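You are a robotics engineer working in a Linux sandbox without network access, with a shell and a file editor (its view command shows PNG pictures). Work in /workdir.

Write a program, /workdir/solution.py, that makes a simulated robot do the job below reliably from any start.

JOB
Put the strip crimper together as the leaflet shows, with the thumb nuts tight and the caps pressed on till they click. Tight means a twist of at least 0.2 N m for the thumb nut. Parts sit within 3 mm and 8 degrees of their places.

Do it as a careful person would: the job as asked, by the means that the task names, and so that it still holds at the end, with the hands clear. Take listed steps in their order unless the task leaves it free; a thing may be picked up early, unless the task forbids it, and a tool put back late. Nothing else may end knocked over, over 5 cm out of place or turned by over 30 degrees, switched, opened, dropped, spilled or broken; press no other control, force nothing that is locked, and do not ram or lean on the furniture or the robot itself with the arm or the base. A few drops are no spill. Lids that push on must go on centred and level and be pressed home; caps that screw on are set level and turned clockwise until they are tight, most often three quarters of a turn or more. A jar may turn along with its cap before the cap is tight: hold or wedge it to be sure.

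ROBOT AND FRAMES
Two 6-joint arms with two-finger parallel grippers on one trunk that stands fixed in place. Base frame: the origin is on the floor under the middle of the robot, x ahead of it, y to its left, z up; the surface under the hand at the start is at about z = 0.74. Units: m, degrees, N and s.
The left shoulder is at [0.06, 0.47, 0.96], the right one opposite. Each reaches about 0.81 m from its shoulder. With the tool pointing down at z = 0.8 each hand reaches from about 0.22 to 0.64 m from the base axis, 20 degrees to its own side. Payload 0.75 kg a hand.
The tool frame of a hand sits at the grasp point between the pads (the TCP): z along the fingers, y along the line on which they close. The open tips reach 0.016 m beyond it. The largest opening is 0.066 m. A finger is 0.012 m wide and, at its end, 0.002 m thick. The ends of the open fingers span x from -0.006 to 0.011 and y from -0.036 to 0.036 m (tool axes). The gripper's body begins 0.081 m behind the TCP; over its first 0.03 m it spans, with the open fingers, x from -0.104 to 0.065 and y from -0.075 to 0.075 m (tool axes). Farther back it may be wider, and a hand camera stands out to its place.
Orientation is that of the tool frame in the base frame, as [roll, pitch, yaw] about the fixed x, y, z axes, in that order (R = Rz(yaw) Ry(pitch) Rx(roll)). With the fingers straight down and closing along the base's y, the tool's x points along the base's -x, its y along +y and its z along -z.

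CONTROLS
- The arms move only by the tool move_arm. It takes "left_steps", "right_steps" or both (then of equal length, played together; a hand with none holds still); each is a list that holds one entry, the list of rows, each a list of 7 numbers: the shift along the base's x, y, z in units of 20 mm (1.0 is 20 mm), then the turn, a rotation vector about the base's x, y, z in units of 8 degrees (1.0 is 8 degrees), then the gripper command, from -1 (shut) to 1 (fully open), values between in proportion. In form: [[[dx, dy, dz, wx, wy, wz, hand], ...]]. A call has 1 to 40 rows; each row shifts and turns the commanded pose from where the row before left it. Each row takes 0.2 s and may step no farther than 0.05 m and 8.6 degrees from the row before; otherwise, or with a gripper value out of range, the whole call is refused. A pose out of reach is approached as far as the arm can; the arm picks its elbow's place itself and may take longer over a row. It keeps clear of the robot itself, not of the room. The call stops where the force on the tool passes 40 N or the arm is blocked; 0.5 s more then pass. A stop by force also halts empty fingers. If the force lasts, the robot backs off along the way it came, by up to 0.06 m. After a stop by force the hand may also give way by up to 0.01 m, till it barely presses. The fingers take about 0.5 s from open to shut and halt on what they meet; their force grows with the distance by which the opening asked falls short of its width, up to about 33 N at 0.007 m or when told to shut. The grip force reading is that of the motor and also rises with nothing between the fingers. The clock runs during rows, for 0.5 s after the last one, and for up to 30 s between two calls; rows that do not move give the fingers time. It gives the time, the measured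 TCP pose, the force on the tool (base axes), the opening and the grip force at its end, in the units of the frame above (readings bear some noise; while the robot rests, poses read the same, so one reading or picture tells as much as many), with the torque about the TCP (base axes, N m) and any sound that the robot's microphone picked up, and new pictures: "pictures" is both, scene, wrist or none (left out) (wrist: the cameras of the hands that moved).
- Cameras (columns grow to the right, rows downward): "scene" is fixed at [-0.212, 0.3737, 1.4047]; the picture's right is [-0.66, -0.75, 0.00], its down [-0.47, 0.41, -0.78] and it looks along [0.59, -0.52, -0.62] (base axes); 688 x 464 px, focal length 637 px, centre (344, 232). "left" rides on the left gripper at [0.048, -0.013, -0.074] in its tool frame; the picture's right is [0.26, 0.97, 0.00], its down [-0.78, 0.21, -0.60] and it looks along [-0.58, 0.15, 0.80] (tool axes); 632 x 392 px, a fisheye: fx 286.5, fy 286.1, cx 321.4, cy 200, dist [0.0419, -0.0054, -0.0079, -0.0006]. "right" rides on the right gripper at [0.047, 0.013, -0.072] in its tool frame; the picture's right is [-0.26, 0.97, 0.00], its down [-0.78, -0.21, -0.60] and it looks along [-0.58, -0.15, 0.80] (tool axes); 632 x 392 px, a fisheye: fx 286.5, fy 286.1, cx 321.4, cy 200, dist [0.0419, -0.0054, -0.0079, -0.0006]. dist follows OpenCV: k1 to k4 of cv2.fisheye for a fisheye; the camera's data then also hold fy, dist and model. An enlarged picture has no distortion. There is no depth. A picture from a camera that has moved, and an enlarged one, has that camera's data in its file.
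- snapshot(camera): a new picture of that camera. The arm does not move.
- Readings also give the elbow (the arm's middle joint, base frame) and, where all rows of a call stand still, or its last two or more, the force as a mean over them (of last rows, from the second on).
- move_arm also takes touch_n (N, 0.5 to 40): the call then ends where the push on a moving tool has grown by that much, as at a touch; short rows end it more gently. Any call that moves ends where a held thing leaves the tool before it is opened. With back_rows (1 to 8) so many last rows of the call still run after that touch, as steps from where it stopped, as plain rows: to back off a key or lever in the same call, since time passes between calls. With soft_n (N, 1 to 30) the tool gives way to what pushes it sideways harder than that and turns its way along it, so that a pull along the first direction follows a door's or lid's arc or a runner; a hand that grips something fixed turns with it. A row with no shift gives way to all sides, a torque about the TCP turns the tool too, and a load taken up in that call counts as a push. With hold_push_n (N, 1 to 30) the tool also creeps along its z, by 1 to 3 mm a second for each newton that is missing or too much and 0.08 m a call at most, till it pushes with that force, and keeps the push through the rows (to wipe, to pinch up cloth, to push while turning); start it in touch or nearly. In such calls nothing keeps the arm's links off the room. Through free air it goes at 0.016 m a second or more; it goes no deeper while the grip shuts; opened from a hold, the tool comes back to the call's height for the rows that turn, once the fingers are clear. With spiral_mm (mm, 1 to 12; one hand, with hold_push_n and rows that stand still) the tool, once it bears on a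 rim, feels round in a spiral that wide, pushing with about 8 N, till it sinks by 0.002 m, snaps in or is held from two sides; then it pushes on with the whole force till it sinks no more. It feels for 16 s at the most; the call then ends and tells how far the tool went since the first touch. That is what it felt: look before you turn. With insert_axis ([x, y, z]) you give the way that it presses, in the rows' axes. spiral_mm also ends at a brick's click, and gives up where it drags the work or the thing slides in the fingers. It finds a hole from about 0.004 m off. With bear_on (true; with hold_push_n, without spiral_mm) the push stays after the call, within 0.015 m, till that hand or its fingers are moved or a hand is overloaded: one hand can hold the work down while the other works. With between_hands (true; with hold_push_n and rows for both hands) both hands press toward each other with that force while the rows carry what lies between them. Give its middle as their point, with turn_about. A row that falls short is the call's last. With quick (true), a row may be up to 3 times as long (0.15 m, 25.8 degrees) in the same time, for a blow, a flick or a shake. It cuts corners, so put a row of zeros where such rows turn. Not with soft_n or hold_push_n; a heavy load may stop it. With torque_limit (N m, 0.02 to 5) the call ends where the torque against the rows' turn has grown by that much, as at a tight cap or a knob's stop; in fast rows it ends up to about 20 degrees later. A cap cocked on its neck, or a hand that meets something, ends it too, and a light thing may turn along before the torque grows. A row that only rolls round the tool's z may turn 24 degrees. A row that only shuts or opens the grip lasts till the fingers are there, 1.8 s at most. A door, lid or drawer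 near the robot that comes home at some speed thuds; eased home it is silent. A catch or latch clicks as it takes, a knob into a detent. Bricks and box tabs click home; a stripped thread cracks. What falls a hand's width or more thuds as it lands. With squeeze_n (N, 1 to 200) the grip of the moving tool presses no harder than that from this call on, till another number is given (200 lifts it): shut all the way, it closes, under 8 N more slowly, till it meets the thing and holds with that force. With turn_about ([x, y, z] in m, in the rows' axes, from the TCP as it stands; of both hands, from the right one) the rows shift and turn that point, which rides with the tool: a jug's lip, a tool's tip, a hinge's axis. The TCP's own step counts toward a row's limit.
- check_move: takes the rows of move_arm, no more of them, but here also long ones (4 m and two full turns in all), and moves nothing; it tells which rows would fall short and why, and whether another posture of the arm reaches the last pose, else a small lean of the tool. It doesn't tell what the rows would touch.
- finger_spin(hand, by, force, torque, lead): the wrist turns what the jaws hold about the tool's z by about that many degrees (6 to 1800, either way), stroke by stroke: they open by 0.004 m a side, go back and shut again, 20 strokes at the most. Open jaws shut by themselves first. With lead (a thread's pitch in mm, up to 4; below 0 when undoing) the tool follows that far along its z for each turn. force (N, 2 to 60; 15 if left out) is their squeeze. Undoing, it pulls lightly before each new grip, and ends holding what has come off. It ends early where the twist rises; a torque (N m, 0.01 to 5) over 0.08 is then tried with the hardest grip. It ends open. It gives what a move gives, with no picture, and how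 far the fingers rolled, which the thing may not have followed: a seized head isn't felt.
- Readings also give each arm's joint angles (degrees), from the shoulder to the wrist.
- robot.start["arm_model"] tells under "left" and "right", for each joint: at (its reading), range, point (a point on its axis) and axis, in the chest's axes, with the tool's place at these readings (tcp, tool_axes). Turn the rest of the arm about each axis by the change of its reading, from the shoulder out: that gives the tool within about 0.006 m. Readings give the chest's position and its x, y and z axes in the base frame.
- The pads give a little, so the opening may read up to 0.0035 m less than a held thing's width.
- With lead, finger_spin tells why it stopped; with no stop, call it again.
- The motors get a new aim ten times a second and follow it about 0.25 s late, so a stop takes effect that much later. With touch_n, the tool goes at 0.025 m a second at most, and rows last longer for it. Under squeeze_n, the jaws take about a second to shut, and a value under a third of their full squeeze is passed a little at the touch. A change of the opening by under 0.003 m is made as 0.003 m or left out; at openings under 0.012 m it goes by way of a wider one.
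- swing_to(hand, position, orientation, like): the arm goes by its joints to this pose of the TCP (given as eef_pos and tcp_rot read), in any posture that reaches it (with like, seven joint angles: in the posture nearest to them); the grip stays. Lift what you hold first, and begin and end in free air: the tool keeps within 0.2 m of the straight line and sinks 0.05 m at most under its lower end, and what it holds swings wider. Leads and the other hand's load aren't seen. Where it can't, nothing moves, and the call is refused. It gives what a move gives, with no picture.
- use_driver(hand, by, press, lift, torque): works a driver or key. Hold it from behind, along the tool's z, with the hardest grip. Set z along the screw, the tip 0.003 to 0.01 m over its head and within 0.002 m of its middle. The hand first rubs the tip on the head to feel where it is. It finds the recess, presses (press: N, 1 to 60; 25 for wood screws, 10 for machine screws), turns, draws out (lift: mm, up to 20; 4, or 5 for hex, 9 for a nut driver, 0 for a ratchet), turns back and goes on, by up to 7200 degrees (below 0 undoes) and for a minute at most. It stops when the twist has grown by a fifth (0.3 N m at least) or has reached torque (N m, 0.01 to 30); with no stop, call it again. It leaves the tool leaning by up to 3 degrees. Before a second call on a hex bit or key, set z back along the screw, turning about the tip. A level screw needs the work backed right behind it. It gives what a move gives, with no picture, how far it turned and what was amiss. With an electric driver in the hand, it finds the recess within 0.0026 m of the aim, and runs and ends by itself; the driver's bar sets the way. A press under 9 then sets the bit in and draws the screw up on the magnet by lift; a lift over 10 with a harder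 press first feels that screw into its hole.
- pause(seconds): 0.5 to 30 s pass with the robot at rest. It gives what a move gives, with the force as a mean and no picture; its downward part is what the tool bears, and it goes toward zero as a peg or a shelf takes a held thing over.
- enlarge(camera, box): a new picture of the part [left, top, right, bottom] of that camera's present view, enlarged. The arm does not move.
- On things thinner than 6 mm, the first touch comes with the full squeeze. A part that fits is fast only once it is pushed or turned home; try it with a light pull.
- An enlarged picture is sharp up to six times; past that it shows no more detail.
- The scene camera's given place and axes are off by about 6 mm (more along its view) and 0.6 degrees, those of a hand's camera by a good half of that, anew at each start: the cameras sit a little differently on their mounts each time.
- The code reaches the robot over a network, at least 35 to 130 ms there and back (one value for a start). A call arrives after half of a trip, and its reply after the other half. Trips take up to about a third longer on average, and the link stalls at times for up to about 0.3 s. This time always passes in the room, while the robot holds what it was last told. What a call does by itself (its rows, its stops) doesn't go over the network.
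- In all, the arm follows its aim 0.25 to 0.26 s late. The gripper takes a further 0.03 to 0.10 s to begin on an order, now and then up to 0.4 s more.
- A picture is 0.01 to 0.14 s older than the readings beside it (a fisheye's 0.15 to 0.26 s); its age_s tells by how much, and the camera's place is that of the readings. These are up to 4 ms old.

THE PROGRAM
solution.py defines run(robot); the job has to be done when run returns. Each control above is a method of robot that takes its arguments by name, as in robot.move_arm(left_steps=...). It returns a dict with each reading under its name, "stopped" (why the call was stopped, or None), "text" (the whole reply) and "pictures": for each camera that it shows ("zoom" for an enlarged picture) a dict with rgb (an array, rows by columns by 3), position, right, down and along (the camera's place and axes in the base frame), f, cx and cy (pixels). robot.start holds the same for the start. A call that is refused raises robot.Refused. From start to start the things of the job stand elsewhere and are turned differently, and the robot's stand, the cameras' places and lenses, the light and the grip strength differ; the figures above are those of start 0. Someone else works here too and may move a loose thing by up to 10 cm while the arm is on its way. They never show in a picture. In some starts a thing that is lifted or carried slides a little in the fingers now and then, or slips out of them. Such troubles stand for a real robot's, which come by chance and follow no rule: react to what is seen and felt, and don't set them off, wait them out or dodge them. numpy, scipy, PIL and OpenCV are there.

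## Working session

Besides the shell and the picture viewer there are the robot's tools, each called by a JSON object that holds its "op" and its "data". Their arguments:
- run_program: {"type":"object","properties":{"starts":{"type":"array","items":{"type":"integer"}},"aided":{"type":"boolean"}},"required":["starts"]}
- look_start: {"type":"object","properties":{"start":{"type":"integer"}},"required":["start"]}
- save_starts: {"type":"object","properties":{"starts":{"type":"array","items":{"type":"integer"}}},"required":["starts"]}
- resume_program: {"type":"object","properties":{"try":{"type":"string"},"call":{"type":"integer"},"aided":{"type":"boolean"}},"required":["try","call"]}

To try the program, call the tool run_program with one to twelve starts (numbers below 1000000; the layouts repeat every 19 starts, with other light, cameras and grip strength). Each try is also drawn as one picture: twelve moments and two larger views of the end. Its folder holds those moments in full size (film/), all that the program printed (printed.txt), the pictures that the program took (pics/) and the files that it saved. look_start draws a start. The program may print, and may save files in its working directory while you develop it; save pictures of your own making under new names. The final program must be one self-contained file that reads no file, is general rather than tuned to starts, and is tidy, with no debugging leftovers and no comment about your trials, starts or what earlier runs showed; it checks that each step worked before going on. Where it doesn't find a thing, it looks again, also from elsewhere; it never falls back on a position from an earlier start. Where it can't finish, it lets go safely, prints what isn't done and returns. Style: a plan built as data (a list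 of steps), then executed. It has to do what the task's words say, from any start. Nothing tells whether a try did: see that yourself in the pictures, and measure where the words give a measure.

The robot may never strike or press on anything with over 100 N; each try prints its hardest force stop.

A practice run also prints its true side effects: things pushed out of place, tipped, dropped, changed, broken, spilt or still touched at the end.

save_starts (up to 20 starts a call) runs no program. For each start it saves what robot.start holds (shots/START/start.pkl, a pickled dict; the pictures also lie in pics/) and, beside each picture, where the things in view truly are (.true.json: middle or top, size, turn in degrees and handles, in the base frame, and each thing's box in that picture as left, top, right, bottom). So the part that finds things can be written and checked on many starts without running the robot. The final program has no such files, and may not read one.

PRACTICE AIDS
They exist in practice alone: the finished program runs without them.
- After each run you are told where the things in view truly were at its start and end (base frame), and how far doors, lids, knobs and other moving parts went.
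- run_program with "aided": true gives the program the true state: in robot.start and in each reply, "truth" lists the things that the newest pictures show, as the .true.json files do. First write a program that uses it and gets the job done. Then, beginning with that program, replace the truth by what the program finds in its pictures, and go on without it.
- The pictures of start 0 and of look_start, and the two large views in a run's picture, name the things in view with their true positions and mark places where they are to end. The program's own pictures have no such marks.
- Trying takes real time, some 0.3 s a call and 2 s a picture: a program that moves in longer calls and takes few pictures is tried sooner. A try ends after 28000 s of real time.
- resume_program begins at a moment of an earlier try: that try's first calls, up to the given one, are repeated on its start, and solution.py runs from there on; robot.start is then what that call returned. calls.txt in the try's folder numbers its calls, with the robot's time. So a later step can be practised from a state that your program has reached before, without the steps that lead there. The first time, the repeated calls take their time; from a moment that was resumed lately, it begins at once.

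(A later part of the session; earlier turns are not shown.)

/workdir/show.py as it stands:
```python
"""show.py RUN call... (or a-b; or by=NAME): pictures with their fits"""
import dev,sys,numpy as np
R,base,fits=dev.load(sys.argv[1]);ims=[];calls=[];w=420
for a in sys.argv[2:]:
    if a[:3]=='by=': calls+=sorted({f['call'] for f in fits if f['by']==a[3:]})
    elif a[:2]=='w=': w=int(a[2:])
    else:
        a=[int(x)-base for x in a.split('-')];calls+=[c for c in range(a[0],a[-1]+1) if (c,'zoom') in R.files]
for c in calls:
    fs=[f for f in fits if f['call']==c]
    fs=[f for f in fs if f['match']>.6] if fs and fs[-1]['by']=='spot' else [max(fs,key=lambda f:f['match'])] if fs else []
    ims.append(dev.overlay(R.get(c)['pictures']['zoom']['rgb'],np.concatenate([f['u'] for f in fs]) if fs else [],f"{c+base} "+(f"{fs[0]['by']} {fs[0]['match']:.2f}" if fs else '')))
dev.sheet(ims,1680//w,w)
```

```bash
cd /workdir && cat src/1_head.py src/3_shapes.py src/6_detect.py
```

```text
"""Assembles the strip crimper.

The hand cameras do all the measuring: edge models of the fingers, the base and the parts are fitted to their
pictures.  The right hand assembles; what lies out of its reach is first set down where it can take it.
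"""
from collections import namedtuple
from contextlib import contextmanager, suppress
from dataclasses import dataclass
from itertools import cycle, product

import cv2
import numpy as np
from scipy.optimize import least_squares
from scipy.spatial.transform import Rotation

MM, DEG = 1e-3, np.pi / 180
EX, EY, EZ = np.eye(3)


from dev import log, checkpoint  #D
class Trouble(Exception):
    """A step did not work."""


# ---------------------------------------------------------------------------------------------------- poses

def rot(vector):
    return cv2.Rodrigues(np.asarray(vector, float))[0]


def rotvec(R):
    return Rotation.from_matrix(R).as_rotvec()


def pose(R=np.eye(3), p=(0, 0, 0)):
    T = np.eye(4)
    T[:3, :3], T[:3, 3] = R, p
    return T


def shift(p):
    return pose(p=p)


def turn(vector, about=(0, 0, 0)):
    R = rot(vector)
    return pose(R, about - R @ about)


def twist(x):
    """The pose for six numbers: a rotation vector and a shift."""
    return pose(rot(x[:3]), x[3:])


def untwist(T):
    return np.r_[rotvec(T[:3, :3]), T[:3, 3]]


def inv(T):
    return pose(T[:3, :3].T, -T[:3, :3].T @ T[:3, 3])


def apply(T, points):
    return np.asarray(points) @ T[:3, :3].T + T[:3, 3]


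def norm(v):
    return np.linalg.norm(v, axis=-1)


def unit(v):
    return v / (norm(v)[..., None] + 1e-15)


def radial(angle):
    return np.stack([np.cos(angle), np.sin(angle), np.zeros_like(angle)], -1)


def wrap(angle, period=2 * np.pi):
    return (angle + period / 2) % period - period / 2


def heading(T):
    return np.arctan2(T[1, 0], T[0, 0])


def upright(p, yaw=0.):
    return pose(rot(EZ * yaw), p)


def downward(yaw, lean=0.):
    """A hand pointing down, its camera looking toward `yaw`, its fingertips leaning that way by `lean`."""
    return rot(EZ * yaw) @ rot(-EY * lean) @ np.diag([-1., 1, -1])


# ------------------------------------------------------------------------------------------ the things

@dataclass(eq=False)
class Kind:
    """A kind of part.  Its frame lies under its middle, with z up its axis."""
    name: str
    radius: float
    height: float
    bore: float             # radius of the hole in its top
    fixed: np.ndarray       # edges that do not depend on the view
    solids: list            # (radius or outline, bottom, top) of what hides its edges
    period: float = 0.      # the turn after which it looks the same; 0 if it is round
    dome: float = 0.        # the height of its rounded top
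    clarity: float = 1.     # the share of its edges that stand out; glossy sides mirror what is round them

    def __post_init__(self):
        def radii(outline):
            rim = polygon(outline, 0, 40)[:, 0]
            return np.interp(np.arange(720) * DEG / 2, np.arctan2(rim[:, 1], rim[:, 0]), norm(rim), period=2 * np.pi)
        self.solids = [(r if np.isscalar(r) else radii(r), z0, z1) for r, z0, z1 in self.solids]

    def model(self, eye):
        e = [self.fixed] + [flanks(r, z0, z1, eye) for r, z0, z1 in self.solids if np.isscalar(r)]
        if self.dome:
            centre, size = EZ * (self.height - self.dome), np.array([self.radius, self.radius, self.dome])
            view = (eye - centre) / size
            side = unit(np.cross(view, EZ))
            axes = np.array([side, np.cross(side, unit(view)), unit(view)])
            rim = (radial(np.linspace(.1, np.pi - .1, 30)) * np.sqrt(1 - norm(view) ** -2) + EZ / norm(view)) @ axes
            e.append(edges(centre + rim * size, np.cross(rim, view) * size, rim * size))
        e = np.concatenate(e)
        return e[~self.hides(e[:, 0], eye)]

    def hides(self, X, eye):
        ray = X[:, None] + unit(eye - X)[:, None] * np.geomspace(.4 * MM, .07, 40)[:, None]
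        r, angle, z = norm(ray[..., :2]), np.arctan2(ray[..., 1], ray[..., 0]), ray[..., 2]
        hidden = np.zeros(len(X), bool)
        for outline, z0, z1 in self.solids:
            if not np.isscalar(outline):
                outline = outline[np.round(angle / DEG * 2).astype(int)]
            hidden |= ((r < outline - 5e-5) & (r > self.bore + 5e-5) & (z > z0) & (z < z1 - 5e-5)).any(1)
        return hidden


CHAMFER = .6 * MM


def tube(name, r, h, bore, chamfers_show=True, clarity=1.):
    c = CHAMFER
    fixed = [circle(r - c, h), circle(r, c / 3), circle(bore + c, h, 24)]
    fixed += [circle(r, h - c), circle(bore, h - c, 24)] * chamfers_show
    return Kind(name, r, h, bore + c, np.concatenate(fixed), [(r, c / 3, h - c)], clarity=clarity)


def cap(name, r, h, dome):
    return Kind(name, r, h, 0, circle(r, 0, 60), [(r, 0, h - dome)], dome=dome, clarity=.85)


def rollers():
    tooth = np.array([[18.53, -1.85, 0], [21, -1.46, 0], [23.15, -.61, 0]]) * MM
    tooth = np.r_[tooth, tooth[::-1] * [1, -1, 1]]
    flutes = np.concatenate([tooth @ rot(EZ * k * 20 * DEG).T for k in range(18)])
    hexagon = .0112 * radial(np.arange(6) * 60 * DEG)
    body = [polygon(flutes, .024), polygon(flutes, 0)]
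    hub = [circle(.00633, .047), polygon(hexagon, .047, 6), circle(.0117, .024), circle(.0117, .0344)]
    return (Kind('plain roller', .023, .024, .00633, np.concatenate(body + [circle(.00633, .024)]),
                 [(flutes, 0, .024)], 20 * DEG),
            Kind('driving roller', .023, .047, .00633, np.concatenate(body + hub),
                 [(flutes, 0, .024), (.0117, .024, .0344), (hexagon, .035, .047)], 60 * DEG))


def knob():
    angle = np.arange(48) * 7.5 * DEG
    lobes = radial(angle) * (.0227 + .00227 * np.cos(6 * angle))[:, None]
    fixed = [polygon(lobes, .02, 2), polygon(lobes, 0, 2), circle(.0063, .02)]
    return Kind('knob', .025, .02, .0063, np.concatenate(fixed), [(lobes, 0, .02)], 60 * DEG)


def thumb_nut():
    knurl = radial(np.arange(72) * 5 * DEG) * np.resize([1, .97], 72)[:, None]
    fixed = [polygon(.0124 * knurl, .014), polygon(.013 * knurl, .0134), polygon(.013 * knurl, .0045),
             circle(.00385, .014, 24)]
    return Kind('thumb nut', .013, .014, .0039, np.concatenate(fixed), [(.013 * knurl, .0045, .0134)], 10 * DEG,
                clarity=.8)


def bridge_plate():
    corners = [radial((np.linspace(0, 90, 5) + 90 * k) * DEG) * .012 + [x * .083, y * .008, 0]
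               for k, (x, y) in enumerate([(1, 1), (-1, 1), (-1, -1), (1, -1)])]
    outline = np.concatenate(corners)
    fixed = [polygon(outline, z) for z in (0, .007)]
    fixed += [line([-.08, y, z], [.08, y, z], 30, EY * y) for y in (-.02, .02) for z in (0, .007)]
    fixed += [circle(.0124, .007, 30, (.0218, 0))] + [circle(.0034, .007, 16, (x, 0)) for x in (-.078, -.0218, .078)]
    return Kind('bridge plate', .02, .007, 0, np.concatenate(fixed), [(outline, 0, .007)], 360 * DEG)


SLEEVE = tube('spacer sleeve', .008, .034, .00335)
BUSH = tube('steel bush', .006, .034, .00335, clarity=.8)
COLLAR = tube('bronze collar', .013, .009, .00635, chamfers_show=False)
GUIDE = tube('guide roller', .011, .030, .00335)
GREEN_CAP = cap('green cap', .008, .013, .004)
RED_CAP = cap('red cap', .011, .0145, .0055)
PLAIN, DRIVING = rollers()
KNOB, NUT, BRIDGE = knob(), thumb_nut(), bridge_plate()

# The base's frame lies in the middle of its top.  Its posts: place, radius, height and chamfer.
Post = namedtuple('Post', 'name x y radius height chamfer')
STUD_A = Post('outer stud', -.078, .022, .00296, .053, .0011)
STUD_B = Post('middle stud', -.0218, .022, .00296, .053, .0011)
STUD_C = Post('other outer stud', .078, .022, .00296, .053, .0011)
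SHAFT = Post('shaft', .0218, .022, .00594, .073, .0015)
PIN_A = Post('pin', -.0235, -.038, .00296, .039, .0011)
PIN_B = Post('other pin', .0235, -.038, .00296, .039, .0011)
POSTS = STUD_A, STUD_B, STUD_C, SHAFT, PIN_A, PIN_B
BASE_HALF, BASE_SIDE, BASE_FILLET = np.array([.1, .06]), .0144, .00293
BASE_TOP = .016     # above the table


def base_outline(eye):
    """The outline of the base's slab, whose edges are rounded."""
    e = []
    for axis, sign in (0, 1), (0, -1), (1, 1), (1, -1):
        out, along = np.eye(3)[axis] * sign, np.eye(3)[1 - axis]
        depth = BASE_SIDE - BASE_FILLET if eye @ out > BASE_HALF[axis] else BASE_FILLET
        core = out * (BASE_HALF[axis] - BASE_FILLET) - EZ * depth
        n = unit(np.cross(along, eye - core))
        n *= np.sign(n @ out)
        half = along * (BASE_HALF[1 - axis] - .006)
        e.append(line(core + BASE_FILLET * n - half, core + BASE_FILLET * n + half, 50 if axis else 30, n, BLUER))
    return np.concatenate(e)


def base_model(eye):
    e = [base_outline(eye)]
    for _, x, y, r, h, c in POSTS:
        e += [circle(r - .9 * c, h, 16, (x, y)), circle(r, h - 1.1 * c, 20, (x, y)), circle(r, 0, 12, (x, y)),
              flanks(r, .003, h - c, eye, 8, (x, y))]
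    e = np.concatenate(e)
    return e[~behind_cylinders(e[:, 0], eye, [(x, y, r - 2e-4, 0, h - 1.3 * c) for _, x, y, r, h, c in POSTS])]


# A tray is a square with rounded corners.  Its frame lies in its middle, level with the top of its rim.
TRAY_HALF, TRAY_CORNER, TRAY_WALL = .13, .012, .005
TRAY_RIM, TRAY_FLOOR = .012, .004   # above the table
TRAY_EDGES = polygon(TRAY_HALF * np.array([[1, 1], [-1, 1], [-1, -1], [1, -1]]), 0, 80)


def beyond_rim(tray, X):
    """How far points lie outside the middle of a tray's rim, seen from above; negative in the tray."""
    d = abs(apply(inv(tray), X)[..., :2]) - TRAY_HALF + TRAY_CORNER
    return norm(d.clip(0)) + d.max(-1).clip(None, 0) - TRAY_CORNER + TRAY_WALL / 2


# A hand's frame lies between the ends of its fingers.  Each finger is a pyramid; its faces lie, at a height d above
# its end, at a + b d from the middle (half width) or from the opening's side (inner and outer face).
HALF_WIDTH, OUTER_HALF_WIDTH, INNER_FACE, OUTER_FACE = (.0051, .345), (.0048, .205), (0, .097), (.0019, .44)
TIPS = shift([.0034, 0, .016])     # the hand in the axes of the TCP
WIDEST = .066


def finger_edges(opening):
    def corner(width, face, x, y, d):
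        return np.array([x * (width[0] + width[1] * d), y * (opening / 2 + face[0] + face[1] * d), -d])
    e = []
    for y in -1, 1:
        far, near, outer = (HALF_WIDTH, INNER_FACE, -1, y), (HALF_WIDTH, INNER_FACE, 1, y), \
            (OUTER_HALF_WIDTH, OUTER_FACE, 1, y)
        e += [line(corner(*far, 0), corner(*far, .03), 20, (-1, -y, 0), DARKER),
              line(corner(*near, 0), corner(*far, 0), 10, (0, -y, 1), DARKER),
              line(corner(*outer, 0), corner(*outer, .03), 20, (1, y, 1), DARKER)]
    return np.concatenate(e)


def behind_fingers(X, eye, opening, margin=.7 * MM):
    hidden = np.zeros(len(X), bool)
    half = opening / 2
    for y in -1, 1:
        blade = [(0, 0, 1, margin), (0, -y, -INNER_FACE[1], margin - half),
                 (0, y, OUTER_FACE[1], half + OUTER_FACE[0] + margin)]
        blade += [(x, 0, HALF_WIDTH[1], HALF_WIDTH[0] + margin) for x in (-1, 1)]
        root = [(0, 0, 1, -.047), (0, -y, 0, -half - .007), (0, y, 0, half + .05), (1, 0, 0, .023), (-1, 0, 0, .023)]
        hidden |= behind_planes(X, eye, blade) | behind_planes(X, eye, root)
    return hidden


# --------------------------------------------------------------------------------------- finding parts

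# What each kind shows from above: the rings on its top, the colour of the band between two radii as ranges of
# log(red / green), log(blue / green) and log(brightness), and the share of its edges that can be told from afar.
Looks = namedtuple('Looks', 'rings band colour plain', defaults=(1.,))
BLACK, PALE = ((-.22, .22), (-.28, .22), (0, 4.75)), ((-.25, .2), (-.17, .2), (4.35, 9))
RED = (.45, 2), (-.28, .2), (0, 9)
LOOKS = {
    SLEEVE: Looks((3.6, 7.8), (4.5, 7), BLACK, .9),
    KNOB: Looks((6.3,), (8, 18), BLACK),
    BUSH: Looks((3.7, 5.7), (4.2, 5.2), ((-.4, .25), (-.2, .2), (4.1, 9))),
    PLAIN: Looks((6.3,), (8, 17), PALE),
    BRIDGE: Looks((12.4,), (14, 18), PALE),
    COLLAR: Looks((6.7, 12.7), (8, 11.5), ((.25, .9), (-.85, -.15), (0, 9)), .85),
    GUIDE: Looks((3.6, 10.8), (5, 9.5), ((0, .4), (-1.9, -.55), (0, 9)), .8),
    NUT: Looks((3.7, 12.5), (5, 11), ((-.08, .45), (-1.4, -.15), (0, 9))),
    GREEN_CAP: Looks((7.9,), (0, 6), ((-1.5, -.3), (-1.2, -.3), (0, 9))),
    RED_CAP: Looks((10.9,), (0, 9), RED),
    DRIVING: Looks((6.3,), (7.3, 9), RED),
}
CELL = MM
SURFACES = 2 * MM       # trays and mats lie about this much, give or take as much, above the table
RESTS = .013            # the height of the blocks that the bridge plate comes on


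@dataclass(eq=False)
class Part:
    kind: Kind
    T: np.ndarray
    match: float = 1.

    @property
    def middle(self):
        return apply(self.T, EZ * self.kind.height / 2)


def footprint(look, height):
    """The ranges of x and y that a picture shows on a level plane."""
    camera, picture = look.arm.camera(look.q), look.picture
    corners = (np.array([[0, 0], [0, 1], [1, 0], [1, 1]]) * picture.size - picture.centre) / picture.focal
    rays = unit(np.c_[corners, np.ones(4)] @ camera[:3, :3].T)
    hits = camera[:2, 3] + rays[:, :2] * ((camera[2, 3] - height) / np.maximum(-rays[:, 2], .5))[:, None]
    return (np.arange(low, high, CELL) for low, high in zip(hits.min(0), hits.max(0)))


def edge_field(rgb):
    """Colour edges as complex numbers: the square of their contrast, at twice the angle of their normal."""
    logs = np.log(rgb + 20)
    return ((cv2.Sobel(logs, -1, 0, 1) + 1j * cv2.Sobel(logs, -1, 1, 0)) ** 2).mean(2) / 64


def agreement(field, kernel):
    """How well edges run as a kernel has them, at each place."""
    return sum(cv2.filter2D(np.float32(part(field)), -1, part(kernel), borderType=cv2.BORDER_CONSTANT)
               for part in (np.real, np.imag))


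def ring_kernel(inner, outer):
    half = int(outer) + 2
    at = np.add.outer(np.arange(-half, half + 1), 1j * np.arange(-half, half + 1))
    weight = np.clip(abs(at) - inner + 1, 0, 1) * np.clip(outer - abs(at) + 1, 0, 1)
    return weight / weight.sum() * np.exp(2j * np.angle(at))


def fit_part(look, kind, T, spread, reach, others=(), turned=0., covered=None):
    """Fits a part near the pose `T` in the room, or near some `others`; it may be `turned` that much either way."""
    camera, covered = look.arm.camera(look.q), covered or look.arm.covers(look.opening)
    fits = []
    for start in T, *others:
        start = inv(camera) @ start
        if kind.period and turned:
            turns = np.arange(-turned, turned, min(kind.period / 8, 3 * DEG))
            start = best_pose(look.picture, [start @ turn(EZ * angle) for angle in turns], kind.model, covered, 4)
        fits.append(fit_edges(look.picture, start, kind.model, covered, spread, reach, pivot=EZ * kind.height / 2))
    fit = max(fits, key=lambda fit: fit.match * fit.count)
    return fit._replace(T=camera @ fit.T, match=min(fit.match / kind.clarity, 1))


def spot(look, sought, expected=()):
    """The parts that stand upright in a picture, of some kinds and with their feet at some heights: (kind, foot).

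    Those that are `expected` are also found if glare washes their colour out.
    """
    eye, level = look.arm.camera(look.q)[:3, 3], min(foot for _, foot in sought) + .018
    xs, ys = footprint(look, level)
    rgb, seen = flattened(look, level, xs, ys)
    field = edge_field(rgb)
    field = field / (abs(field) + .02 ** 2) * seen
    logs = np.log(rgb + 10)
    shades = logs[..., 0] - logs[..., 1], logs[..., 2] - logs[..., 1], logs.mean(2)
    found = []
    for kind, foot in sought:
        rings, band, colour, plain = LOOKS[kind]
        top = foot + kind.height - kind.dome
        scale = (eye[2] - level) / (eye[2] - top)
        centres = eye[:2] + (plane(xs, ys, 0)[..., :2] - eye[:2]) / scale
        right_colour = np.all([(shade > low) & (shade < high) for shade, (low, high) in zip(shades, colour)], 0)
        share = cv2.filter2D(np.float32(right_colour & seen), -1, abs(ring_kernel(*np.multiply(band, scale))))
        for part in expected:
            if part.kind is kind:
                share = np.maximum(share, .85 * (norm(centres - part.middle[:2]) < .018))
        if share.max() < .6:
            continue
        roundness = np.min([agreement(field, ring_kernel(r * scale, r * scale)) for r in rings], 0)
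        score = roundness * share * (share > .6)
        peaks = np.argwhere((score > .42) & (score == cv2.dilate(score, np.ones((15, 15)))))
        for i, j in sorted(peaks, key=lambda peak: -score[tuple(peak)])[:5]:
            T = upright([*centres[i, j], foot])
            if kind is BRIDGE:
                turns = [T @ turn(EZ * angle) @ shift(-EX * SHAFT.x) for angle in np.arange(0, 360, 2) * DEG]
                camera = look.arm.camera(look.q)
                T = camera @ best_pose(look.picture, [inv(camera) @ T for T in turns], kind.model,
                                       look.arm.covers(look.opening), 5)
            fit = fit_part(look, kind, T, [.4 * DEG, .4 * DEG, 5 * DEG, .004, .004, .003], .003,
                           turned=kind.period / 2 * (kind is not BRIDGE))
            match = min(fit.match / plain, 1)
            if match > .6 and abs(fit.T[2, 3] - foot) < .009:
                found.append(Part(kind, fit.T, match * score[i, j] ** .5))
    return distinct(found)


def distinct(parts):
    """Of sightings that stand in each other's place, the best."""
    kept = []
    for part in sorted(parts, key=lambda part: -part.match):
        if all(norm((part.middle - other.middle)[:2]) > .8 * (part.kind.radius + other.kind.radius) for other in kept):
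            kept.append(part)
    return kept


def find_trays(looks, table):
    """The poses of the trays, from pictures that together show the table."""
    cell, top = 2 * MM, table + TRAY_RIM
    xs, ys = np.arange(.1, .75, cell), np.arange(-.8, .5, cell)
    fields, seen = zip(*((edge_field(rgb), seen) for rgb, seen in (flattened(look, top, xs, ys) for look in looks)))
    field = sum(f / (abs(f) + .03 ** 2) * s for f, s in zip(fields, seen)) / np.maximum(sum(seen), 1)
    yaws, scores, trays = np.arange(-45, 45, 1.5) * DEG, [], []
    for yaw in yaws:
        places, normals = (TRAY_EDGES[:, k] @ rot(EZ * yaw).T for k in (0, 2))
        kernel = np.zeros((191, 191), complex)
        kernel[(*(np.round(places[:, :2] / cell).astype(int) + 95).T,)] = (normals @ [1, 1j, 0]) ** 2 / len(places)
        scores.append(agreement(field, kernel))
    scores = np.array(scores)
    while scores.max() > .68:
        k, i, j = np.unravel_index(scores.argmax(), scores.shape)
        trays.append(upright([xs[i], ys[j], top], yaws[k]))
        scores[:, (abs(xs - xs[i])[:, None] < .24) & (abs(ys - ys[j]) < .24)] = 0
    return trays


def refit_tray(look, tray):
    """The pose of a tray, put right if a picture shows enough of its rim."""
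    camera = look.arm.camera(look.q)
    fit = fit_edges(look.picture, inv(camera) @ tray, lambda eye: TRAY_EDGES, look.arm.covers(look.opening),
                    [.01 * DEG, .01 * DEG, DEG, .003, .003, .0001], .006)
    return upright((camera @ fit.T)[:3, 3], heading(camera @ fit.T)) if fit.count > 25 and fit.match > .6 else tray
```

```bash
cd /workdir && cat src/2_vision.py src/4_arm.py
```

```text
# ------------------------------------------------------------------------------------------ fitting edges

class Picture:
    """A fisheye or an enlarged picture of a hand camera."""

    def __init__(self, data, gains=1.):
        self.rgb = np.asarray(data['rgb'])
        self.size = np.array(self.rgb.shape[1::-1])
        self.focal = np.array([data['f'], data.get('fy', data['f'])])
        self.centre = np.array([data['cx'], data['cy']]) - .5
        self.dist = data.get('dist')
        self.smooth = cv2.GaussianBlur(np.float32(self.rgb * gains), (0, 0), .8)

    def pixel(self, X):
        """Where points, given in the camera's axes, appear."""
        if self.dist is None:
            return X[..., :2] / np.maximum(X[..., 2:], MM) * self.focal + self.centre
        r = norm(X[..., :2]) + 1e-12
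        angle = np.arctan2(r, X[..., 2])
        bent = angle * np.polyval([*self.dist[::-1], 1], angle ** 2)
        return X[..., :2] * (bent / r)[..., None] * self.focal + self.centre

    def shows(self, u, margin=3):
        inside = ((u > margin) & (u < self.size - 1 - margin)).all(-1)
        return inside if self.dist is None else inside & (norm(u - self.centre) < self.focal[0])

    def sample(self, u):
        flat = u.reshape(len(u), -1, 2).astype(np.float32)
        values = cv2.remap(self.smooth, flat[..., 0], flat[..., 1], cv2.INTER_LINEAR, borderMode=cv2.BORDER_REPLICATE)
        return values.reshape(u.shape[:-1] + (3,))


# Edges are arrays [point, (place, direction, outward, cue), 3].  The cue weighs the steps in log red, green and
# blue from outside to inside; a cue of zeros takes any contrast.
ANY, DARKER, BLUER = (0, 0, 0), (-.3, -.3, -.3), (0, -1, 1)


def edges(place, direction, outward, cue=ANY):
    return np.stack(np.broadcast_arrays(place, unit(np.asarray(direction, float)), outward, cue), 1).astype(float)


def line(a, b, count, outward, cue=ANY):
    a, b = np.asarray(a, float), np.asarray(b, float)
    return edges(a + (b - a) * ((np.arange(count) + .5) / count)[:, None], b - a, outward, cue)


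def circle(r, z, count=40, at=(0, 0)):
    e = radial((np.arange(count) + .5) * 2 * np.pi / count)
    return edges(r * e + [*at, z], np.cross(EZ, e), e)


def polygon(corners, z, per_side=1):
    """Edges along a closed outline that runs counter-clockwise."""
    a = np.c_[corners[:, :2], np.full(len(corners), z)]
    side = np.roll(a, -1, 0) - a
    return np.concatenate([edges(a + side * (k + .5) / per_side, side, np.cross(unit(side), EZ))
                           for k in range(per_side)])


def flanks(r, z0, z1, eye, count=10, at=(0, 0)):
    """The two outlines of an upright cylinder as seen from `eye`."""
    d = eye[:2] - at
    if norm(d) < 1.3 * r:
        return np.zeros((0, 4, 3))
    sides = radial(np.arctan2(d[1], d[0]) + np.arccos(r / norm(d)) * np.array([1, -1]))
    return np.concatenate([line(r * e + [*at, z0], r * e + [*at, z1], count, e) for e in sides])


def behind_cylinders(X, eye, cylinders):
    """Which points are hidden by upright cylinders, given as (x, y, radius, bottom, top)."""
    d = eye - X
    hidden = np.zeros(len(X), bool)
    for x, y, r, z0, z1 in cylinders:
        o = X[:, :2] - [x, y]
        t0, t1 = np.sort([(z0 - X[:, 2]) / d[:, 2], (z1 - X[:, 2]) / d[:, 2]], 0).clip(0, 1)
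        t = np.clip(-(o * d[:, :2]).sum(1) / (norm(d[:, :2]) ** 2 + 1e-12), t0, t1)
        hidden |= (t1 > t0) & (norm(o + t[:, None] * d[:, :2]) < r)
    return hidden


def behind_planes(X, eye, planes):
    """Which points are hidden by a convex body, given as rows (n, c) of n.x < c."""
    planes = np.asarray(planes)
    rate = (eye - X) @ planes[:, :3].T + 1e-12
    t = (planes[:, 3] - X @ planes[:, :3].T) / rate
    return np.where(rate < 0, t, 0).max(1).clip(0) < np.where(rate > 0, t, 1).min(1).clip(None, 1)


def project(picture, T, e):
    """Edges in the picture: their points in the camera's axes, their pixels and their outward normals."""
    X = apply(T, e[:, 0])
    u = picture.pixel(X)
    along, out = (picture.pixel(X + 1e-5 * e[:, k] @ T[:3, :3].T) - u for k in (1, 2))
    n = unit(along[:, ::-1] * [1, -1])
    return X, u, n * np.where((out * n).sum(1) < 0, -1, 1)[:, None]


def steps_across(picture, u, n, cue, reach):
    """The contrast steps within `reach` pixels along each normal: their offsets and strengths."""
    s = np.arange(-reach - 1, reach + 1.01, .5)
    beside = (n[:, ::-1] * [1, -1])[:, None] * np.array([-1.5, 0, 1.5])[:, None]
    v = picture.sample((u[:, None] + beside)[:, :, None] + n[:, None, None] * s[:, None]).mean(1)
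    step = (v[:, :-2] - v[:, 2:]) / (v.mean((1, 2), keepdims=True) + 30)
    cued = (np.log((v[:, :-2] + 20) / (v[:, 2:] + 20)) * cue[:, None]).sum(2).clip(0)
    g = np.where(cue.any(1)[:, None], cued, np.sqrt((step ** 2).mean(2)))
    a, b, c = g[:, :-2], g[:, 1:-1], g[:, 2:]
    peak = (b >= a) & (b > c) & (b > .012)
    return np.where(peak, s[2:-2] + .25 * (a - c) / np.minimum(a - 2 * b + c, -1e-9), 1e3), np.where(peak, b, 0)


def in_sight(picture, T, model, covered):
    e = model(inv(T)[:3, 3])
    X = apply(T, e[:, 0])
    return e[picture.shows(picture.pixel(X)) & (X[:, 2] > .02) & ~covered(X)]


def best_pose(picture, poses, model, covered, reach):
    """Of some poses in the camera's axes, the one whose edges meet the most contrast."""
    def score(T):
        e = in_sight(picture, T, model, covered)
        if len(e) < 8:
            return 0
        offset, strength = steps_across(picture, *project(picture, T, e)[1:], e[:, 3], reach)
        return (np.sqrt(strength.clip(0, .08)) * np.exp(-(offset / reach) ** 2)).max(1).mean()
    return max(poses, key=score)


Fit = namedtuple('Fit', 'T match count info')


def fit_edges(picture, T, model, covered, spread, reach, prior=None, pivot=(0, 0, 0)):
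    """Refines the pose `T` of a model in the camera's axes.

    `spread` is how far, in the model's axes and about `pivot`, the pose may be expected to lie from `prior`;
    `reach` is how far from each edge its picture is sought at first.
    Gives the pose, the share of edge points that were found, their number and the information on the pose.
    """
    prior, pivot = T if prior is None else prior, np.asarray(pivot, float)
    stiffness = np.diag(1 / np.asarray(spread) ** 2)
    pixels = picture.focal[0] / norm(apply(T, pivot))
    finest = max(2.2, .3 * MM * pixels)
    widest = max(reach * pixels, finest)
    for reach in np.geomspace(widest, finest, 2 + int(1.3 * np.log2(widest / finest))):
        e = in_sight(picture, T, model, covered)
        if len(e) < 8:
            return Fit(T, 0., 0, stiffness)
        X, u, n = project(picture, T, e)
        offset, strength = steps_across(picture, u, n, e[:, 3], reach)
        trust = np.sqrt(strength.clip(0, .08) / .08 * strength / (strength.max(1, keepdims=True) + 1e-9))
        slide = np.stack([((picture.pixel(X + 1e-5 * T[:3, k]) - u) * n).sum(1) / 1e-5 for k in range(3)], 1)
        J = np.c_[np.cross(e[:, 0] - pivot, slide), slide]
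        strain = untwist(shift(-pivot) @ inv(prior) @ T @ shift(pivot))
        x, rows = np.zeros(6), np.arange(len(e))
        for scale in np.geomspace(.7 * reach, .25 * reach, 6):
            weight = trust / (1 + ((offset - (J @ x)[:, None]) / scale) ** 2) ** 2
            best = weight.argmax(1)
            weighted = J.T * weight[rows, best] / (2 * scale) ** 2
            info = weighted @ J + stiffness
            x = np.linalg.solve(info, weighted @ offset[rows, best] - stiffness @ strain)
        T = T @ shift(pivot) @ twist(x) @ shift(-pivot)
    return Fit(T, float((abs(offset[rows, best] - J @ x) < .45 * finest).mean()), len(e), info)


# ------------------------------------------------------------------------------------------------ the arms

Look = namedtuple('Look', 'arm q opening picture')


class Arm:
    """One arm.  `q` are joint readings; the true joints lie `offsets` from them."""
    JOINTS = [0, 1, 3, 4, 5, 6]
    STIFFNESS = np.array([26, 160, 136, 6, 22, 6])     # N m / rad
    STARTING = np.array([1, 2, 5, .5, 1, .3])    # what it costs in precision to set each joint moving

    def __init__(self, robot, side):
        self.robot, self.side = robot, side
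        model, chest = robot.start['arm_model'][side], np.array(robot.start['chest position'])
        self.q = self.q_model = np.radians(model['at'])[self.JOINTS]
        self.limits = np.radians(model['range'])[self.JOINTS].T
        self.limits[0, 4] = 8 * DEG     # a straight wrist would have to spin to follow a line
        self.points = np.array(model['point'])[self.JOINTS] + chest
        self.axes = unit(np.array(model['axis'])[self.JOINTS])
        self.tool = pose(Rotation.from_matrix(np.transpose(model['tool_axes'])).as_matrix(), model['tcp'] + chest)
        self.shoulder = self.points[1]
        self.heard = ''
        self.read(robot.start)
        self.aim = None
        self.grip = WIDEST
        # A joint stops short of its aim by its sag and by its friction; both are learnt as the arm moves.
        self.lag = np.radians([[0, -.7, -.45, 0, 0, 0], [.15, .62, .48, .15, .25, .15]]).T
        self.lag_doubt = np.tile(np.diag(np.radians([.2, .1]) ** 2), (6, 1, 1))
        self.offsets = np.zeros(6)
        self.gains = np.ones(3)     # these take the cast out of its camera's colours
        camera = robot.start['pictures'][side]
        self.fisheye = Picture(camera)
        axes = Rotation.from_matrix(np.transpose([camera['right'], camera['down'], camera['along']])).as_matrix()
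        self.mount = inv(self.hand()) @ pose(axes, camera['position'])

    # ---- kinematics

    def tcp(self, q, with_jacobian=False):
        T, axes, points = np.eye(4), [], []
        for axis, point, angle in zip(self.axes, self.points, q - self.q_model):
            axes.append(T[:3, :3] @ axis)
            points.append(apply(T, point))
            T = T @ turn(axis * angle, point)
        T = T @ self.tool
        return (T, np.c_[axes, np.cross(axes, T[:3, 3] - points)].T) if with_jacobian else T

    def joints_for_tcp(self, goal, q):
        for _ in range(30):
            T, J = self.tcp(q, True)
            error = np.r_[rotvec(goal[:3, :3] @ T[:3, :3].T), goal[:3, 3] - T[:3, 3]]
            if abs(error).max() < 1e-6:
                return q
            step = np.linalg.solve(J.T @ J + 1e-6 * np.eye(6), J.T @ error)
            q = q + step * min(1, .4 / abs(step).max())
        return None

    def hand(self, q=None):
        return self.tcp((self.q if q is None else q) + self.offsets) @ TIPS

    def camera(self, q=None):
        return self.hand(q) @ self.mount

    def solve(self, hand, near=None):
        """The joint readings at which the hand has this pose, or None if it is out of easy reach."""
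        wrist = apply(hand @ inv(TIPS) @ inv(self.tool), self.points[4]) - self.shoulder
        if norm(wrist) > (.591 if near is None else .602):
            return None
        bearing = np.arctan2(wrist[1], wrist[0])
        seed = np.array([np.sign(self.axes[0, 2]) * bearing, .5, 1, 0, 1.4, 0]) if near is None else near + self.offsets
        q = self.joints_for_tcp(hand @ inv(TIPS), seed)
        if q is None:
            return None
        q = wrap(q - self.offsets)
        margin = (12 if near is None else 1) * DEG
        return q if (q > self.limits[0] + margin).all() and (q < self.limits[1] - margin).all() else None

    def joints_near(self, hand, near):
        q = self.solve(hand, near)
        if q is None:
            raise Trouble(f'the {self.side} hand cannot reach {hand[:3, 3].round(2)}')
        return q

    def bearing(self, point):
        return np.arctan2(*(point - self.shoulder)[1::-1])

    def reach(self, point):
        return norm((point - self.shoulder)[..., :2])

    # ---- moving

    def read(self, reply):
        self.reply = reply
        R = Rotation.from_euler('xyz', reply[f'{self.side}_tcp_rot'], degrees=True).as_matrix()
        rounded = np.radians(reply[f'{self.side}_joint angles'])[self.JOINTS]
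        q = self.joints_for_tcp(pose(R, reply[f'{self.side}_eef_pos']), rounded)
        self.q = rounded if q is None else q
        self.heard += reply.get('heard') or ''
        self.opening = reply[f'{self.side}_opening']
        self.force = np.array(reply[f'{self.side}_ft_force'])
        self.twist = reply[f'{self.side}_moment'][2]

    def anchor(self):
        """Gives the robot an aim that is known here: the one that keeps the arm where it is."""
        self.aim = self.tcp(self.q + self.lag[:, 0])
        angles = Rotation.from_matrix(self.aim[:3, :3]).as_euler('xyz', degrees=True)
        with suppress(self.robot.Refused):  # as it is next to the robot's body, where the aim is about that anyway
            self.read(self.robot.swing_to(hand=self.side, position=self.aim[:3, 3].tolist(),
                                          orientation=angles.tolist(), like=self.reply[f'{self.side}_joint angles']))

    def send(self, aims, swift=False, **options):
        rows = []
        for aim in aims:
            step = np.r_[(aim[:3, 3] - self.aim[:3, 3]) / .02, rotvec(aim[:3, :3] @ self.aim[:3, :3].T) / (8 * DEG)]
            count = int(max(norm(step[:3]) / 2.45, norm(step[3:]) / (2.95 if swift else 1.06))) + 1
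            rows += [[*map(float, step / count), float(2 * self.grip / WIDEST - 1)]] * count
            self.aim = aim
        for first in range(0, len(rows), 40):
            self.read(self.robot.move_arm(**{f'{self.side}_steps': [rows[first:first + 40]]}, **options))
            if self.reply['stopped']:
                raise Trouble(f'the {self.side} arm was stopped: {self.reply["stopped"]}')
            if 'out of reach' in self.reply['text']:
                raise Trouble(f'the {self.side} arm fell short')

    def follow(self, path, free=True, **options):
        """Goes through joint readings, aiming beyond each by what the joint will lag; learns that in `free` air."""
        q, way, aims = self.q, np.zeros(6), []
        for goal in path:
            way = np.where(abs(goal - q) > .02 * DEG / len(path), np.sign(goal - q), way)
            q = goal
            aims.append(q + self.lag[:, 0] + way * self.lag[:, 1])
        moved, pace = abs(q - self.q).max(), abs(q - ([self.q] + list(path))[-2]).max()
        self.send([self.tcp(aim) for aim in aims + aims[-1:]], **options)
        self.lag_doubt += np.diag(np.radians([.01 + .4 * moved, .003 + .03 * moved]) ** 2)
        for k in np.flatnonzero(way * free):
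            h, P = np.array([1, way[k]]), self.lag_doubt[k]
            gain = P @ h / (h @ P @ h + (.07 * DEG + .04 * pace) ** 2)
            self.lag[k] += gain * (aims[-1][k] - self.q[k] - h @ self.lag[k])
            P -= np.outer(gain, h @ P)
        log('follow', len(path), 'err', ((self.q - q) / DEG).round(2), 'way', way.astype(int), 'F', self.force, level=2)  #D
        if self.reply.get('heard'): log('heard', self.reply['heard'], self.opening)  #D

    def rest(self, rows=1, grip=None):
        """Stays where it is without pushing; the fingers may open or shut."""
        self.grip = self.grip if grip is None else min(grip, WIDEST)
        self.follow([self.q] * rows)

    def travel(self, hand):
        """Goes to a pose in a straight line, turning as the joints' ranges allow; for long ways through free air."""
        start, goal = self.hand()[:3, 3], self.joints_near(hand, None)
        rows = int(max(norm(hand[:3, 3] - start) / .04, abs(goal - self.q).max() / (7.5 * DEG))) + 1
        path = np.linspace(self.q, goal, rows + 1)
        for q, point in zip(path, np.linspace(start, hand[:3, 3], rows + 1)):
            straight = self.solve(pose(self.hand(q)[:3, :3], point), q)
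            q[:] = q if straight is None else straight
        self.follow(path[1:])

    def glide(self, hand, pace=.012, free=True):
        """Goes to a pose near by along a straight line, at most `pace` in a row."""
        start, path = self.hand(), [self.q]
        way = untwist(inv(start) @ hand)
        count = int(max(norm(way[3:]) / pace, norm(way[:3]) / (6 * DEG))) + 1
        for k in range(count):
            path.append(self.joints_near(start @ twist(way * (k + 1) / count), path[-1]))
        self.follow(path[1:], free)

    def nudge(self, hand, focus, rows=1, free=True):
        """A small, exact move of the point `focus` of the hand.  Joints that it can do without stay stuck."""
        now = self.hand()
        at = apply(now, focus)
        tcp, J = self.tcp(self.q + self.offsets, True)
        J[3:] += np.cross(J[:3].T, at - tcp[:3, 3]).T
        weight = 1 / np.array([.35 * DEG] * 3 + [.1 * MM, .1 * MM, .4 * MM])
        J, error = J * weight[:, None], np.r_[rotvec(hand[:3, :3] @ now[:3, :3].T), apply(hand, focus) - at] * weight

        def attempt(moving):
            step = np.zeros(6)
            step[moving] = np.linalg.lstsq(J[:, moving], error, rcond=None)[0]
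            return norm(J @ step - error) ** 2 + self.STARTING @ moving, step
        step = min((attempt(np.array(moving)) for moving in product((False, True), repeat=6)), key=lambda a: a[0])[1]
        self.follow(np.linspace(self.q, self.q + step, rows + 1)[1:], free)

    def push(self, hand, force, rows=3):
        """Makes for a pose near by and bears down there with a force."""
        goal = self.joints_near(hand, self.q)
        load = -force * self.tcp(goal + self.offsets, True)[1][5] / self.STIFFNESS
        aim = self.tcp(goal + self.lag[:, 0] + np.tanh(load / (.3 * DEG)) * self.lag[:, 1] + load)
        way = untwist(inv(self.aim) @ aim)
        self.send([self.aim @ twist(way * (k + 1) / rows) for k in range(rows)])

    def haul(self, way):
        """Shifts the hand against a steady drag, bearing harder on each joint that stays behind."""
        start, load, count = self.hand(), np.zeros(6), int(norm(way) / .003) + 1
        for k in *range(1, count), count, count, count:
            goal = self.joints_near(shift(way * k / count) @ start, self.q)
            self.send([self.tcp(goal + self.lag[:, 0] + load)] * 2)
            load += .6 * (goal - self.q)
            log('haul', ((self.hand() - start)[:3, 3] / MM).round(1), (load / DEG).round(1), self.force, level=2)  #D

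    def roll(self, to, pace=23 * DEG, **options):
        """Turns the last joint alone; as its reading grows, a hand that points down turns clockwise."""
        angle = to - self.joints_for_tcp(self.aim, self.q)[5]
        count = min(int(abs(angle) / pace) + 1, 40)
        self.send([self.aim @ turn(EZ * angle * (k + 1) / count) for k in range(count)], swift=True, **options)

    def place(self, hand, focus, within):
        """Brings the point `focus` of the hand to within a distance, sideways, of where it is at a pose."""
        self.glide(hand)
        for _ in range(5):
            error = apply(self.hand(), focus) - apply(hand, focus)
            log('place', (error / MM).round(2), level=2)  #D
            if norm(error[:2]) < within and abs(error[2]) < max(2 * within, MM):
                break
            self.nudge(hand, focus)

    def over(self, hand, height):
        """The pose straight above another with the fingertips at a height, drawn in if the arm needs that."""
        lifted, inward = shift(EZ * max(height - hand[2, 3], 0)) @ hand, -radial(self.bearing(hand[:3, 3]))
        goals = (shift(inward * back) @ lifted for back in np.arange(0, .05, .005))
        return next((goal for goal in goals if self.solve(goal) is not None), lifted)

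    def rise(self, height):
        if self.hand()[2, 3] < height - 5 * MM:
            self.glide(self.over(self.hand(), height), .025)

    # ---- looking

    def look(self, point=None, radius=None):
        """An enlarged picture: of a ball round a point, or else of the view past the fingers."""
        centre, half = np.array([self.fisheye.centre[0], 130]), 130
        if point is not None:
            X = apply(inv(self.camera()), point)
            centre, half = self.fisheye.pixel(X), int(np.clip(radius / norm(X) * self.fisheye.focal[0], 40, 190))
        corner = np.clip(np.round(centre) - half, 0, self.fisheye.size - 2 * half)
        reply = self.robot.enlarge(camera=self.side, box=[int(v) for v in (*corner, *(corner + 2 * half))])
        return Look(self, self.q, self.opening, Picture(reply['pictures']['zoom'], self.gains))

    def view(self, point, distance, yaw=None, lean=-22 * DEG):
        """A pose of the hand that shows a point past the fingers, leaning by `lean` or as much more as it takes."""
        yaw = self.bearing(point) if yaw is None else yaw
        for lean in np.arange(lean, 40 * DEG, 3 * DEG):
            camera = pose(downward(yaw, lean)) @ self.mount
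            hand = pose(downward(yaw, lean), point - apply(camera, distance * np.array([0, -.24, .97])))
            if self.solve(hand) is not None:
                return hand
        raise Trouble(f'the {self.side} camera cannot be brought to see {point.round(2)}')

    def covers(self, opening):
        """Tells which points, in the camera's axes, the fingers hide."""
        return lambda X: behind_fingers(apply(self.mount, X), self.mount[:3, 3], opening)
```

```bash
cd /workdir && cat tmp/drops.py | head -40; grep -hE "slipped|does not lie" runs/0{19,23,24,28,30}_*/log.txt | sed -E 's/^[0-9 .]+//' | sort | uniq -c; cat dev.py | head -150
```

```text
"""the first view of the base after each drop"""
import sys;sys.path.insert(0,'/workdir')
import dev,re,glob,cv2,numpy as np
ims=[]
for d in sorted(glob.glob(f'/workdir/runs/{sys.argv[1]}_start*'),key=lambda d:int(d.split('start')[1])):
    run=d.split('/')[-1];R,base,fits=dev.load(run)
    for l in open(d+'/log.txt'):
        if 'DROP' in l and sys.argv[2] in l:
            c=int(l.split()[0])-base
            cs=[i for i in range(c,len(R.log)) if R.log[i][0]=='enlarge' and R.log[i][1]['box'][2]-R.log[i][1]['box'][0]==260]
            k=cs[int(sys.argv[3])]
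            ims.append(dev.overlay(R.get(k)['pictures']['zoom']['rgb'],[],f'{run[9:]} {k}'))
dev.sheet(ims,4,470)
      1 s  TROUBLE the green cap has slipped out of the fingers
      5 s  TROUBLE the knob does not lie in the fingers as it should
"""dev harness: records calls, replays them offline"""
import pickle,glob,json,time,os,sys,numpy as np,cv2
np.set_printoptions(precision=4,suppress=True,linewidth=170)
def strip(r):
    d={k:v for k,v in r.items() if k!='pictures'}
    d['pictures']={c:{k:v for k,v in p.items() if k!='rgb'} for c,p in (r.get('pictures') or {}).items()};return d
class Rec:
    def __init__(s,robot):
        s._r=robot;s.start=robot.start;s.Refused=robot.Refused;s.log=[('start',{},strip(robot.start))];s.tag=None
    def __getattr__(s,n):
        if n[0]=='_': raise AttributeError(n)
        f=getattr(s._r,n)
        def g(**kw):
            t=time.time();r=f(**kw);d=strip(r);d['wall']=time.time()-t;d['tag']=s.tag;s.log.append((n,kw,d));return r
        return g
    def save(s): pickle.dump(s.log,open('log.pkl','wb'))
class Replay:
    class Refused(Exception): pass
    def __init__(s,d):
        s.d=d;s.log=pickle.load(open(d+'/log.pkl','rb'));s.i=0;s.tag=None;s.files={}
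        fs={c:sorted(glob.glob(f'{d}/pics/*_{c}.png'),key=lambda f:int(os.path.basename(f).split('_')[0])) for c in('zoom','left','right','scene')}
        for i,(n,kw,r) in list(enumerate(s.log))[::-1]:
            for c in r['pictures']:
                if fs[c]: s.files[i,c]=fs[c].pop()
        s.start=s.get(0)
    def get(s,i):
        r=dict(s.log[i][2]);r['pictures']={c:dict(p,rgb=cv2.imread(s.files[i,c])[...,::-1].copy()) for c,p in r['pictures'].items() if (i,c) in s.files};return r
    def __getattr__(s,n):
        if n[0]=='_': raise AttributeError(n)
        def g(**kw):
            s.i+=1;assert s.log[s.i][0]==n,(s.i,n,s.log[s.i][0]);return s.get(s.i)
        return g
def source(): return ''.join(open(f).read() for f in sorted(glob.glob(os.environ.get('SRC','/workdir/src')+'/*.py')))
def truth(d):
    t=json.load(open(d));return t['things'] if isinstance(t,dict) else t
ROBOT=None;G=None;ECHO=1;BASE_CALLS=0
def calls(): return BASE_CALLS+len(ROBOT.log)-1
def log(*a,level=1):
    if ROBOT is None or isinstance(ROBOT,Replay):
        if level<=ECHO:print(ROBOT.i if ROBOT else '',*a)
        return
    with open('log.txt','a') as f: print(calls(),f"{max(l[2].get('clock',0) for l in ROBOT.log[-6:]):.0f}s",'  '*(level-1),*a,file=f)
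def checkpoint(job,name):
    if ROBOT is None or isinstance(ROBOT,Replay): log('=== step',name);return
    ids={id(v):k for k,v in G.items() if isinstance(v,(type,G['Kind']))}
    class P(pickle.Pickler):
        def persistent_id(s,o): return 'robot' if o is ROBOT else ids.get(id(o))
    with open(f'ck_{calls()}.pkl','wb') as f: P(f).dump(job)
    log('=== step',name,G['PLAN'][name].kind.name if isinstance(name,int) else '');save_all()
def restore(fn):
    class U(pickle.Unpickler):
        def persistent_load(s,k): return ROBOT if k=='robot' else G[k]
    job=U(open(fn,'rb')).load()
    for a in job.arms: a.__dict__.setdefault('gains',np.ones(3))
    return job
FITS=[]
def hook():
    """records every edge fit for show.py"""
    P=G['Picture'];init=P.__init__
    def new_init(s,d,*a): init(s,d,*a);s.call=len(ROBOT.log)-1
    P.__init__=new_init
    fe=G['fit_edges'];fp=G['fit_part'];ctx={}
    def fit_edges(picture,T,model,covered,*a,**k):
        fit=fe(picture,T,model,covered,*a,**k)
        f=sys._getframe(1);names=[]
        while f and len(names)<4: names.append(f.f_code.co_name);f=f.f_back
        def px(T):
            e=G['in_sight'](picture,T,model,covered);return picture.pixel(G['apply'](T,e[:,0])).astype(np.float16)
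        FITS.append(dict(call=picture.call,by=[n for n in names if n!='fit_part'][0],T0=T,T=fit.T,match=fit.match,u=px(fit.T),**ctx));return fit
    def fit_part(look,kind,T,*a,**k):
        ctx.update(kind=kind.name,side=look.arm.side,q=look.q,opening=look.opening,offsets=look.arm.offsets,mount=look.arm.mount,world=T)
        try: return fp(look,kind,T,*a,**k)
        finally: ctx.clear()
    G['fit_edges']=fit_edges;G['fit_part']=fit_part
def save_all():
    ROBOT.save();pickle.dump((BASE_CALLS,FITS),open('fits.pkl','wb'))
def load(run):
    """offline: the replay, the base call, the fits"""
    global ROBOT,G,ECHO
    if G is None: G={};exec(source(),G)
    ROBOT=Replay('/workdir/runs/'+run);base,fits=pickle.load(open(f'/workdir/runs/{run}/fits.pkl','rb'));return ROBOT,base,fits
class Zero:
    start=None
def look_of(R,f):
    if Zero.start is None: Zero.start=pickle.load(open('/workdir/shots/0/start.pkl','rb'))
    class S: start=dict(Zero.start,**{k:v for k,v in R.start.items() if k in('arm_model','chest position')})
    arm=G['Arm'](S,f['side']);arm.q,arm.offsets,arm.mount,arm.opening=f['q'],f['offsets'],f['mount'],f['opening']
    return G['Look'](arm,f['q'],f['opening'],G['Picture'](R.get(f['call'])['pictures']['zoom']))
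def overlay(rgb,u,text=''):
    im=np.ascontiguousarray(rgb[...,::-1])
    for p in np.float32(u): cv2.circle(im,(int(p[0]*8+.5),int(p[1]*8+.5)),10,(255,0,255),-1,cv2.LINE_AA,3)
    cv2.putText(im,text,(4,20),0,.7,(0,255,255),2);return im
def sheet(ims,cols=4,w=420,fn='/workdir/tmp/m.png'):
    ims=[cv2.resize(i,(w,w),interpolation=cv2.INTER_AREA) for i in ims];cols=min(cols,len(ims));ims+=[ims[0]*0]*(-len(ims)%cols)
    cv2.imwrite(fn,np.vstack([np.hstack(ims[i:i+cols]) for i in range(0,len(ims),cols)]))
def first_job(run):
    R,base,fits=load(run);ck=sorted(glob.glob(f'/workdir/runs/{run}/ck_*.pkl'),key=lambda f:int(f.split('_')[-1][:-4]))
    return R,restore(ck[0]),int(ck[0].split('_')[-1][:-4]),fits
def job_at(run,call):
    R,base,fits=load(run);ck=sorted(glob.glob(f'/workdir/runs/{run}/ck_*.pkl'),key=lambda f:int(f.split('_')[-1][:-4]))
    return R,restore([c for c in ck if int(c.split('_')[-1][:-4])<=call][-1]),fits
def look_at(R,job,c):
    """the look of call c, with the job's arms"""
    side=R.log[c][1]['camera'];arm=getattr(job,side)
    r=next(R.log[i][2] for i in range(c-1,-1,-1) if R.log[i][2].get(side+'_eef_pos'));arm.read(r)
    return G['Look'](arm,arm.q,arm.opening,G['Picture'](R.get(c)['pictures']['zoom'],arm.gains))
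def survey_looks(R,job,end):
    cs=[c for c in range(end+1) if R.log[c][0]=='enlarge'];cs=[c for c in cs if R.log[c][1]['box'][2]-R.log[c][1]['box'][0]==260]
    return [look_at(R,job,c) for c in cs]
RUNS=['017_start0','017_start1','019_start192','017_start3','019_start194','017_start5','019_start196','017_start7','017_start8','019_start199','019_start200','019_start201','019_start202','019_start203','019_start204','017_start15','017_start16','019_start207','019_start208']
```

```bash
cd /workdir && python3 pics.py 029_start5:593 029_start7:759 029_start194:853 029_start204:699,913 029_start200:829 030_start406:843,848,858 029_start15:670 029_start9:235 030_start409:975 w=330; cat pics.py; cat exp_drop.py exp_cut.py
```

```text
"""pics.py RUN:call,call ... -> the nearest zoom pictures, in tmp/m.png"""
import dev,sys
ims=[];w=400
for a in sys.argv[1:]:
    if a[:2]=='w=': w=int(a[2:]);continue
    run,calls=a.split(':');R,base,fits=dev.load(run)
    for c in calls.split(','):
        c=min((k for k,_ in R.files if _=='zoom'),key=lambda k:abs(k+base-int(c)+.1))
        fs=[f for f in fits if f['call']==c and f['by']!='spot']
        ims.append(dev.overlay(R.get(c)['pictures']['zoom']['rgb'],max(fs,key=lambda f:f['match'])['u'] if fs else [],f'{run} {c+base}'))
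dev.sheet(ims,1600//w,w)
# dev only: lets parts fall on the way to their posts, to practise the recovery
_bring=Job.bring_over;_search=Job.search
RNG=None;DROPS=None;FAILS=[0]
def bring_over(self,step):
    global RNG,DROPS
    if RNG is None:
        RNG=np.random.default_rng(int(abs(self.base[0,3])*1e7))
        DROPS={int(RNG.choice([3,4])),int(RNG.choice([12,13,14])),int(RNG.choice([12,13,14]))}
    n=len(self.fitted)
    if n not in DROPS: return _bring(self,step)
    DROPS.remove(n);arm=self.right
    yaw=_bring(self,step)
    arm.glide(shift(np.r_[RNG.uniform(-.035,.035,2),.04])@arm.hand())
    arm.glide(shift([0,0,-RNG.uniform(0,.02)])@arm.hand())
    log('DROP',step.kind.name,(apply(inv(self.base),(arm.hand()@self.held.T)[:3,3])/MM).round(0))
    arm.rest(2,grip=HOLDS[step.kind].width+.003);arm.rest(4,grip=0)
    self.measure_held()
def search(self,kind):
    if FAILS[0]>=1: raise KeyError('lost')
    try: return _search(self,kind)
    except Trouble: FAILS[0]+=1;raise
Job.bring_over=bring_over;Job.search=search
# dev only: ends a try that keeps searching
_search=Job.search;SEARCHES=[0]
def search(self,kind):
    if SEARCHES[0]>200: raise KeyError('lost')
    before=dev.calls()
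    try: return _search(self,kind)
    finally: SEARCHES[0]+=dev.calls()-before
Job.search=search
```

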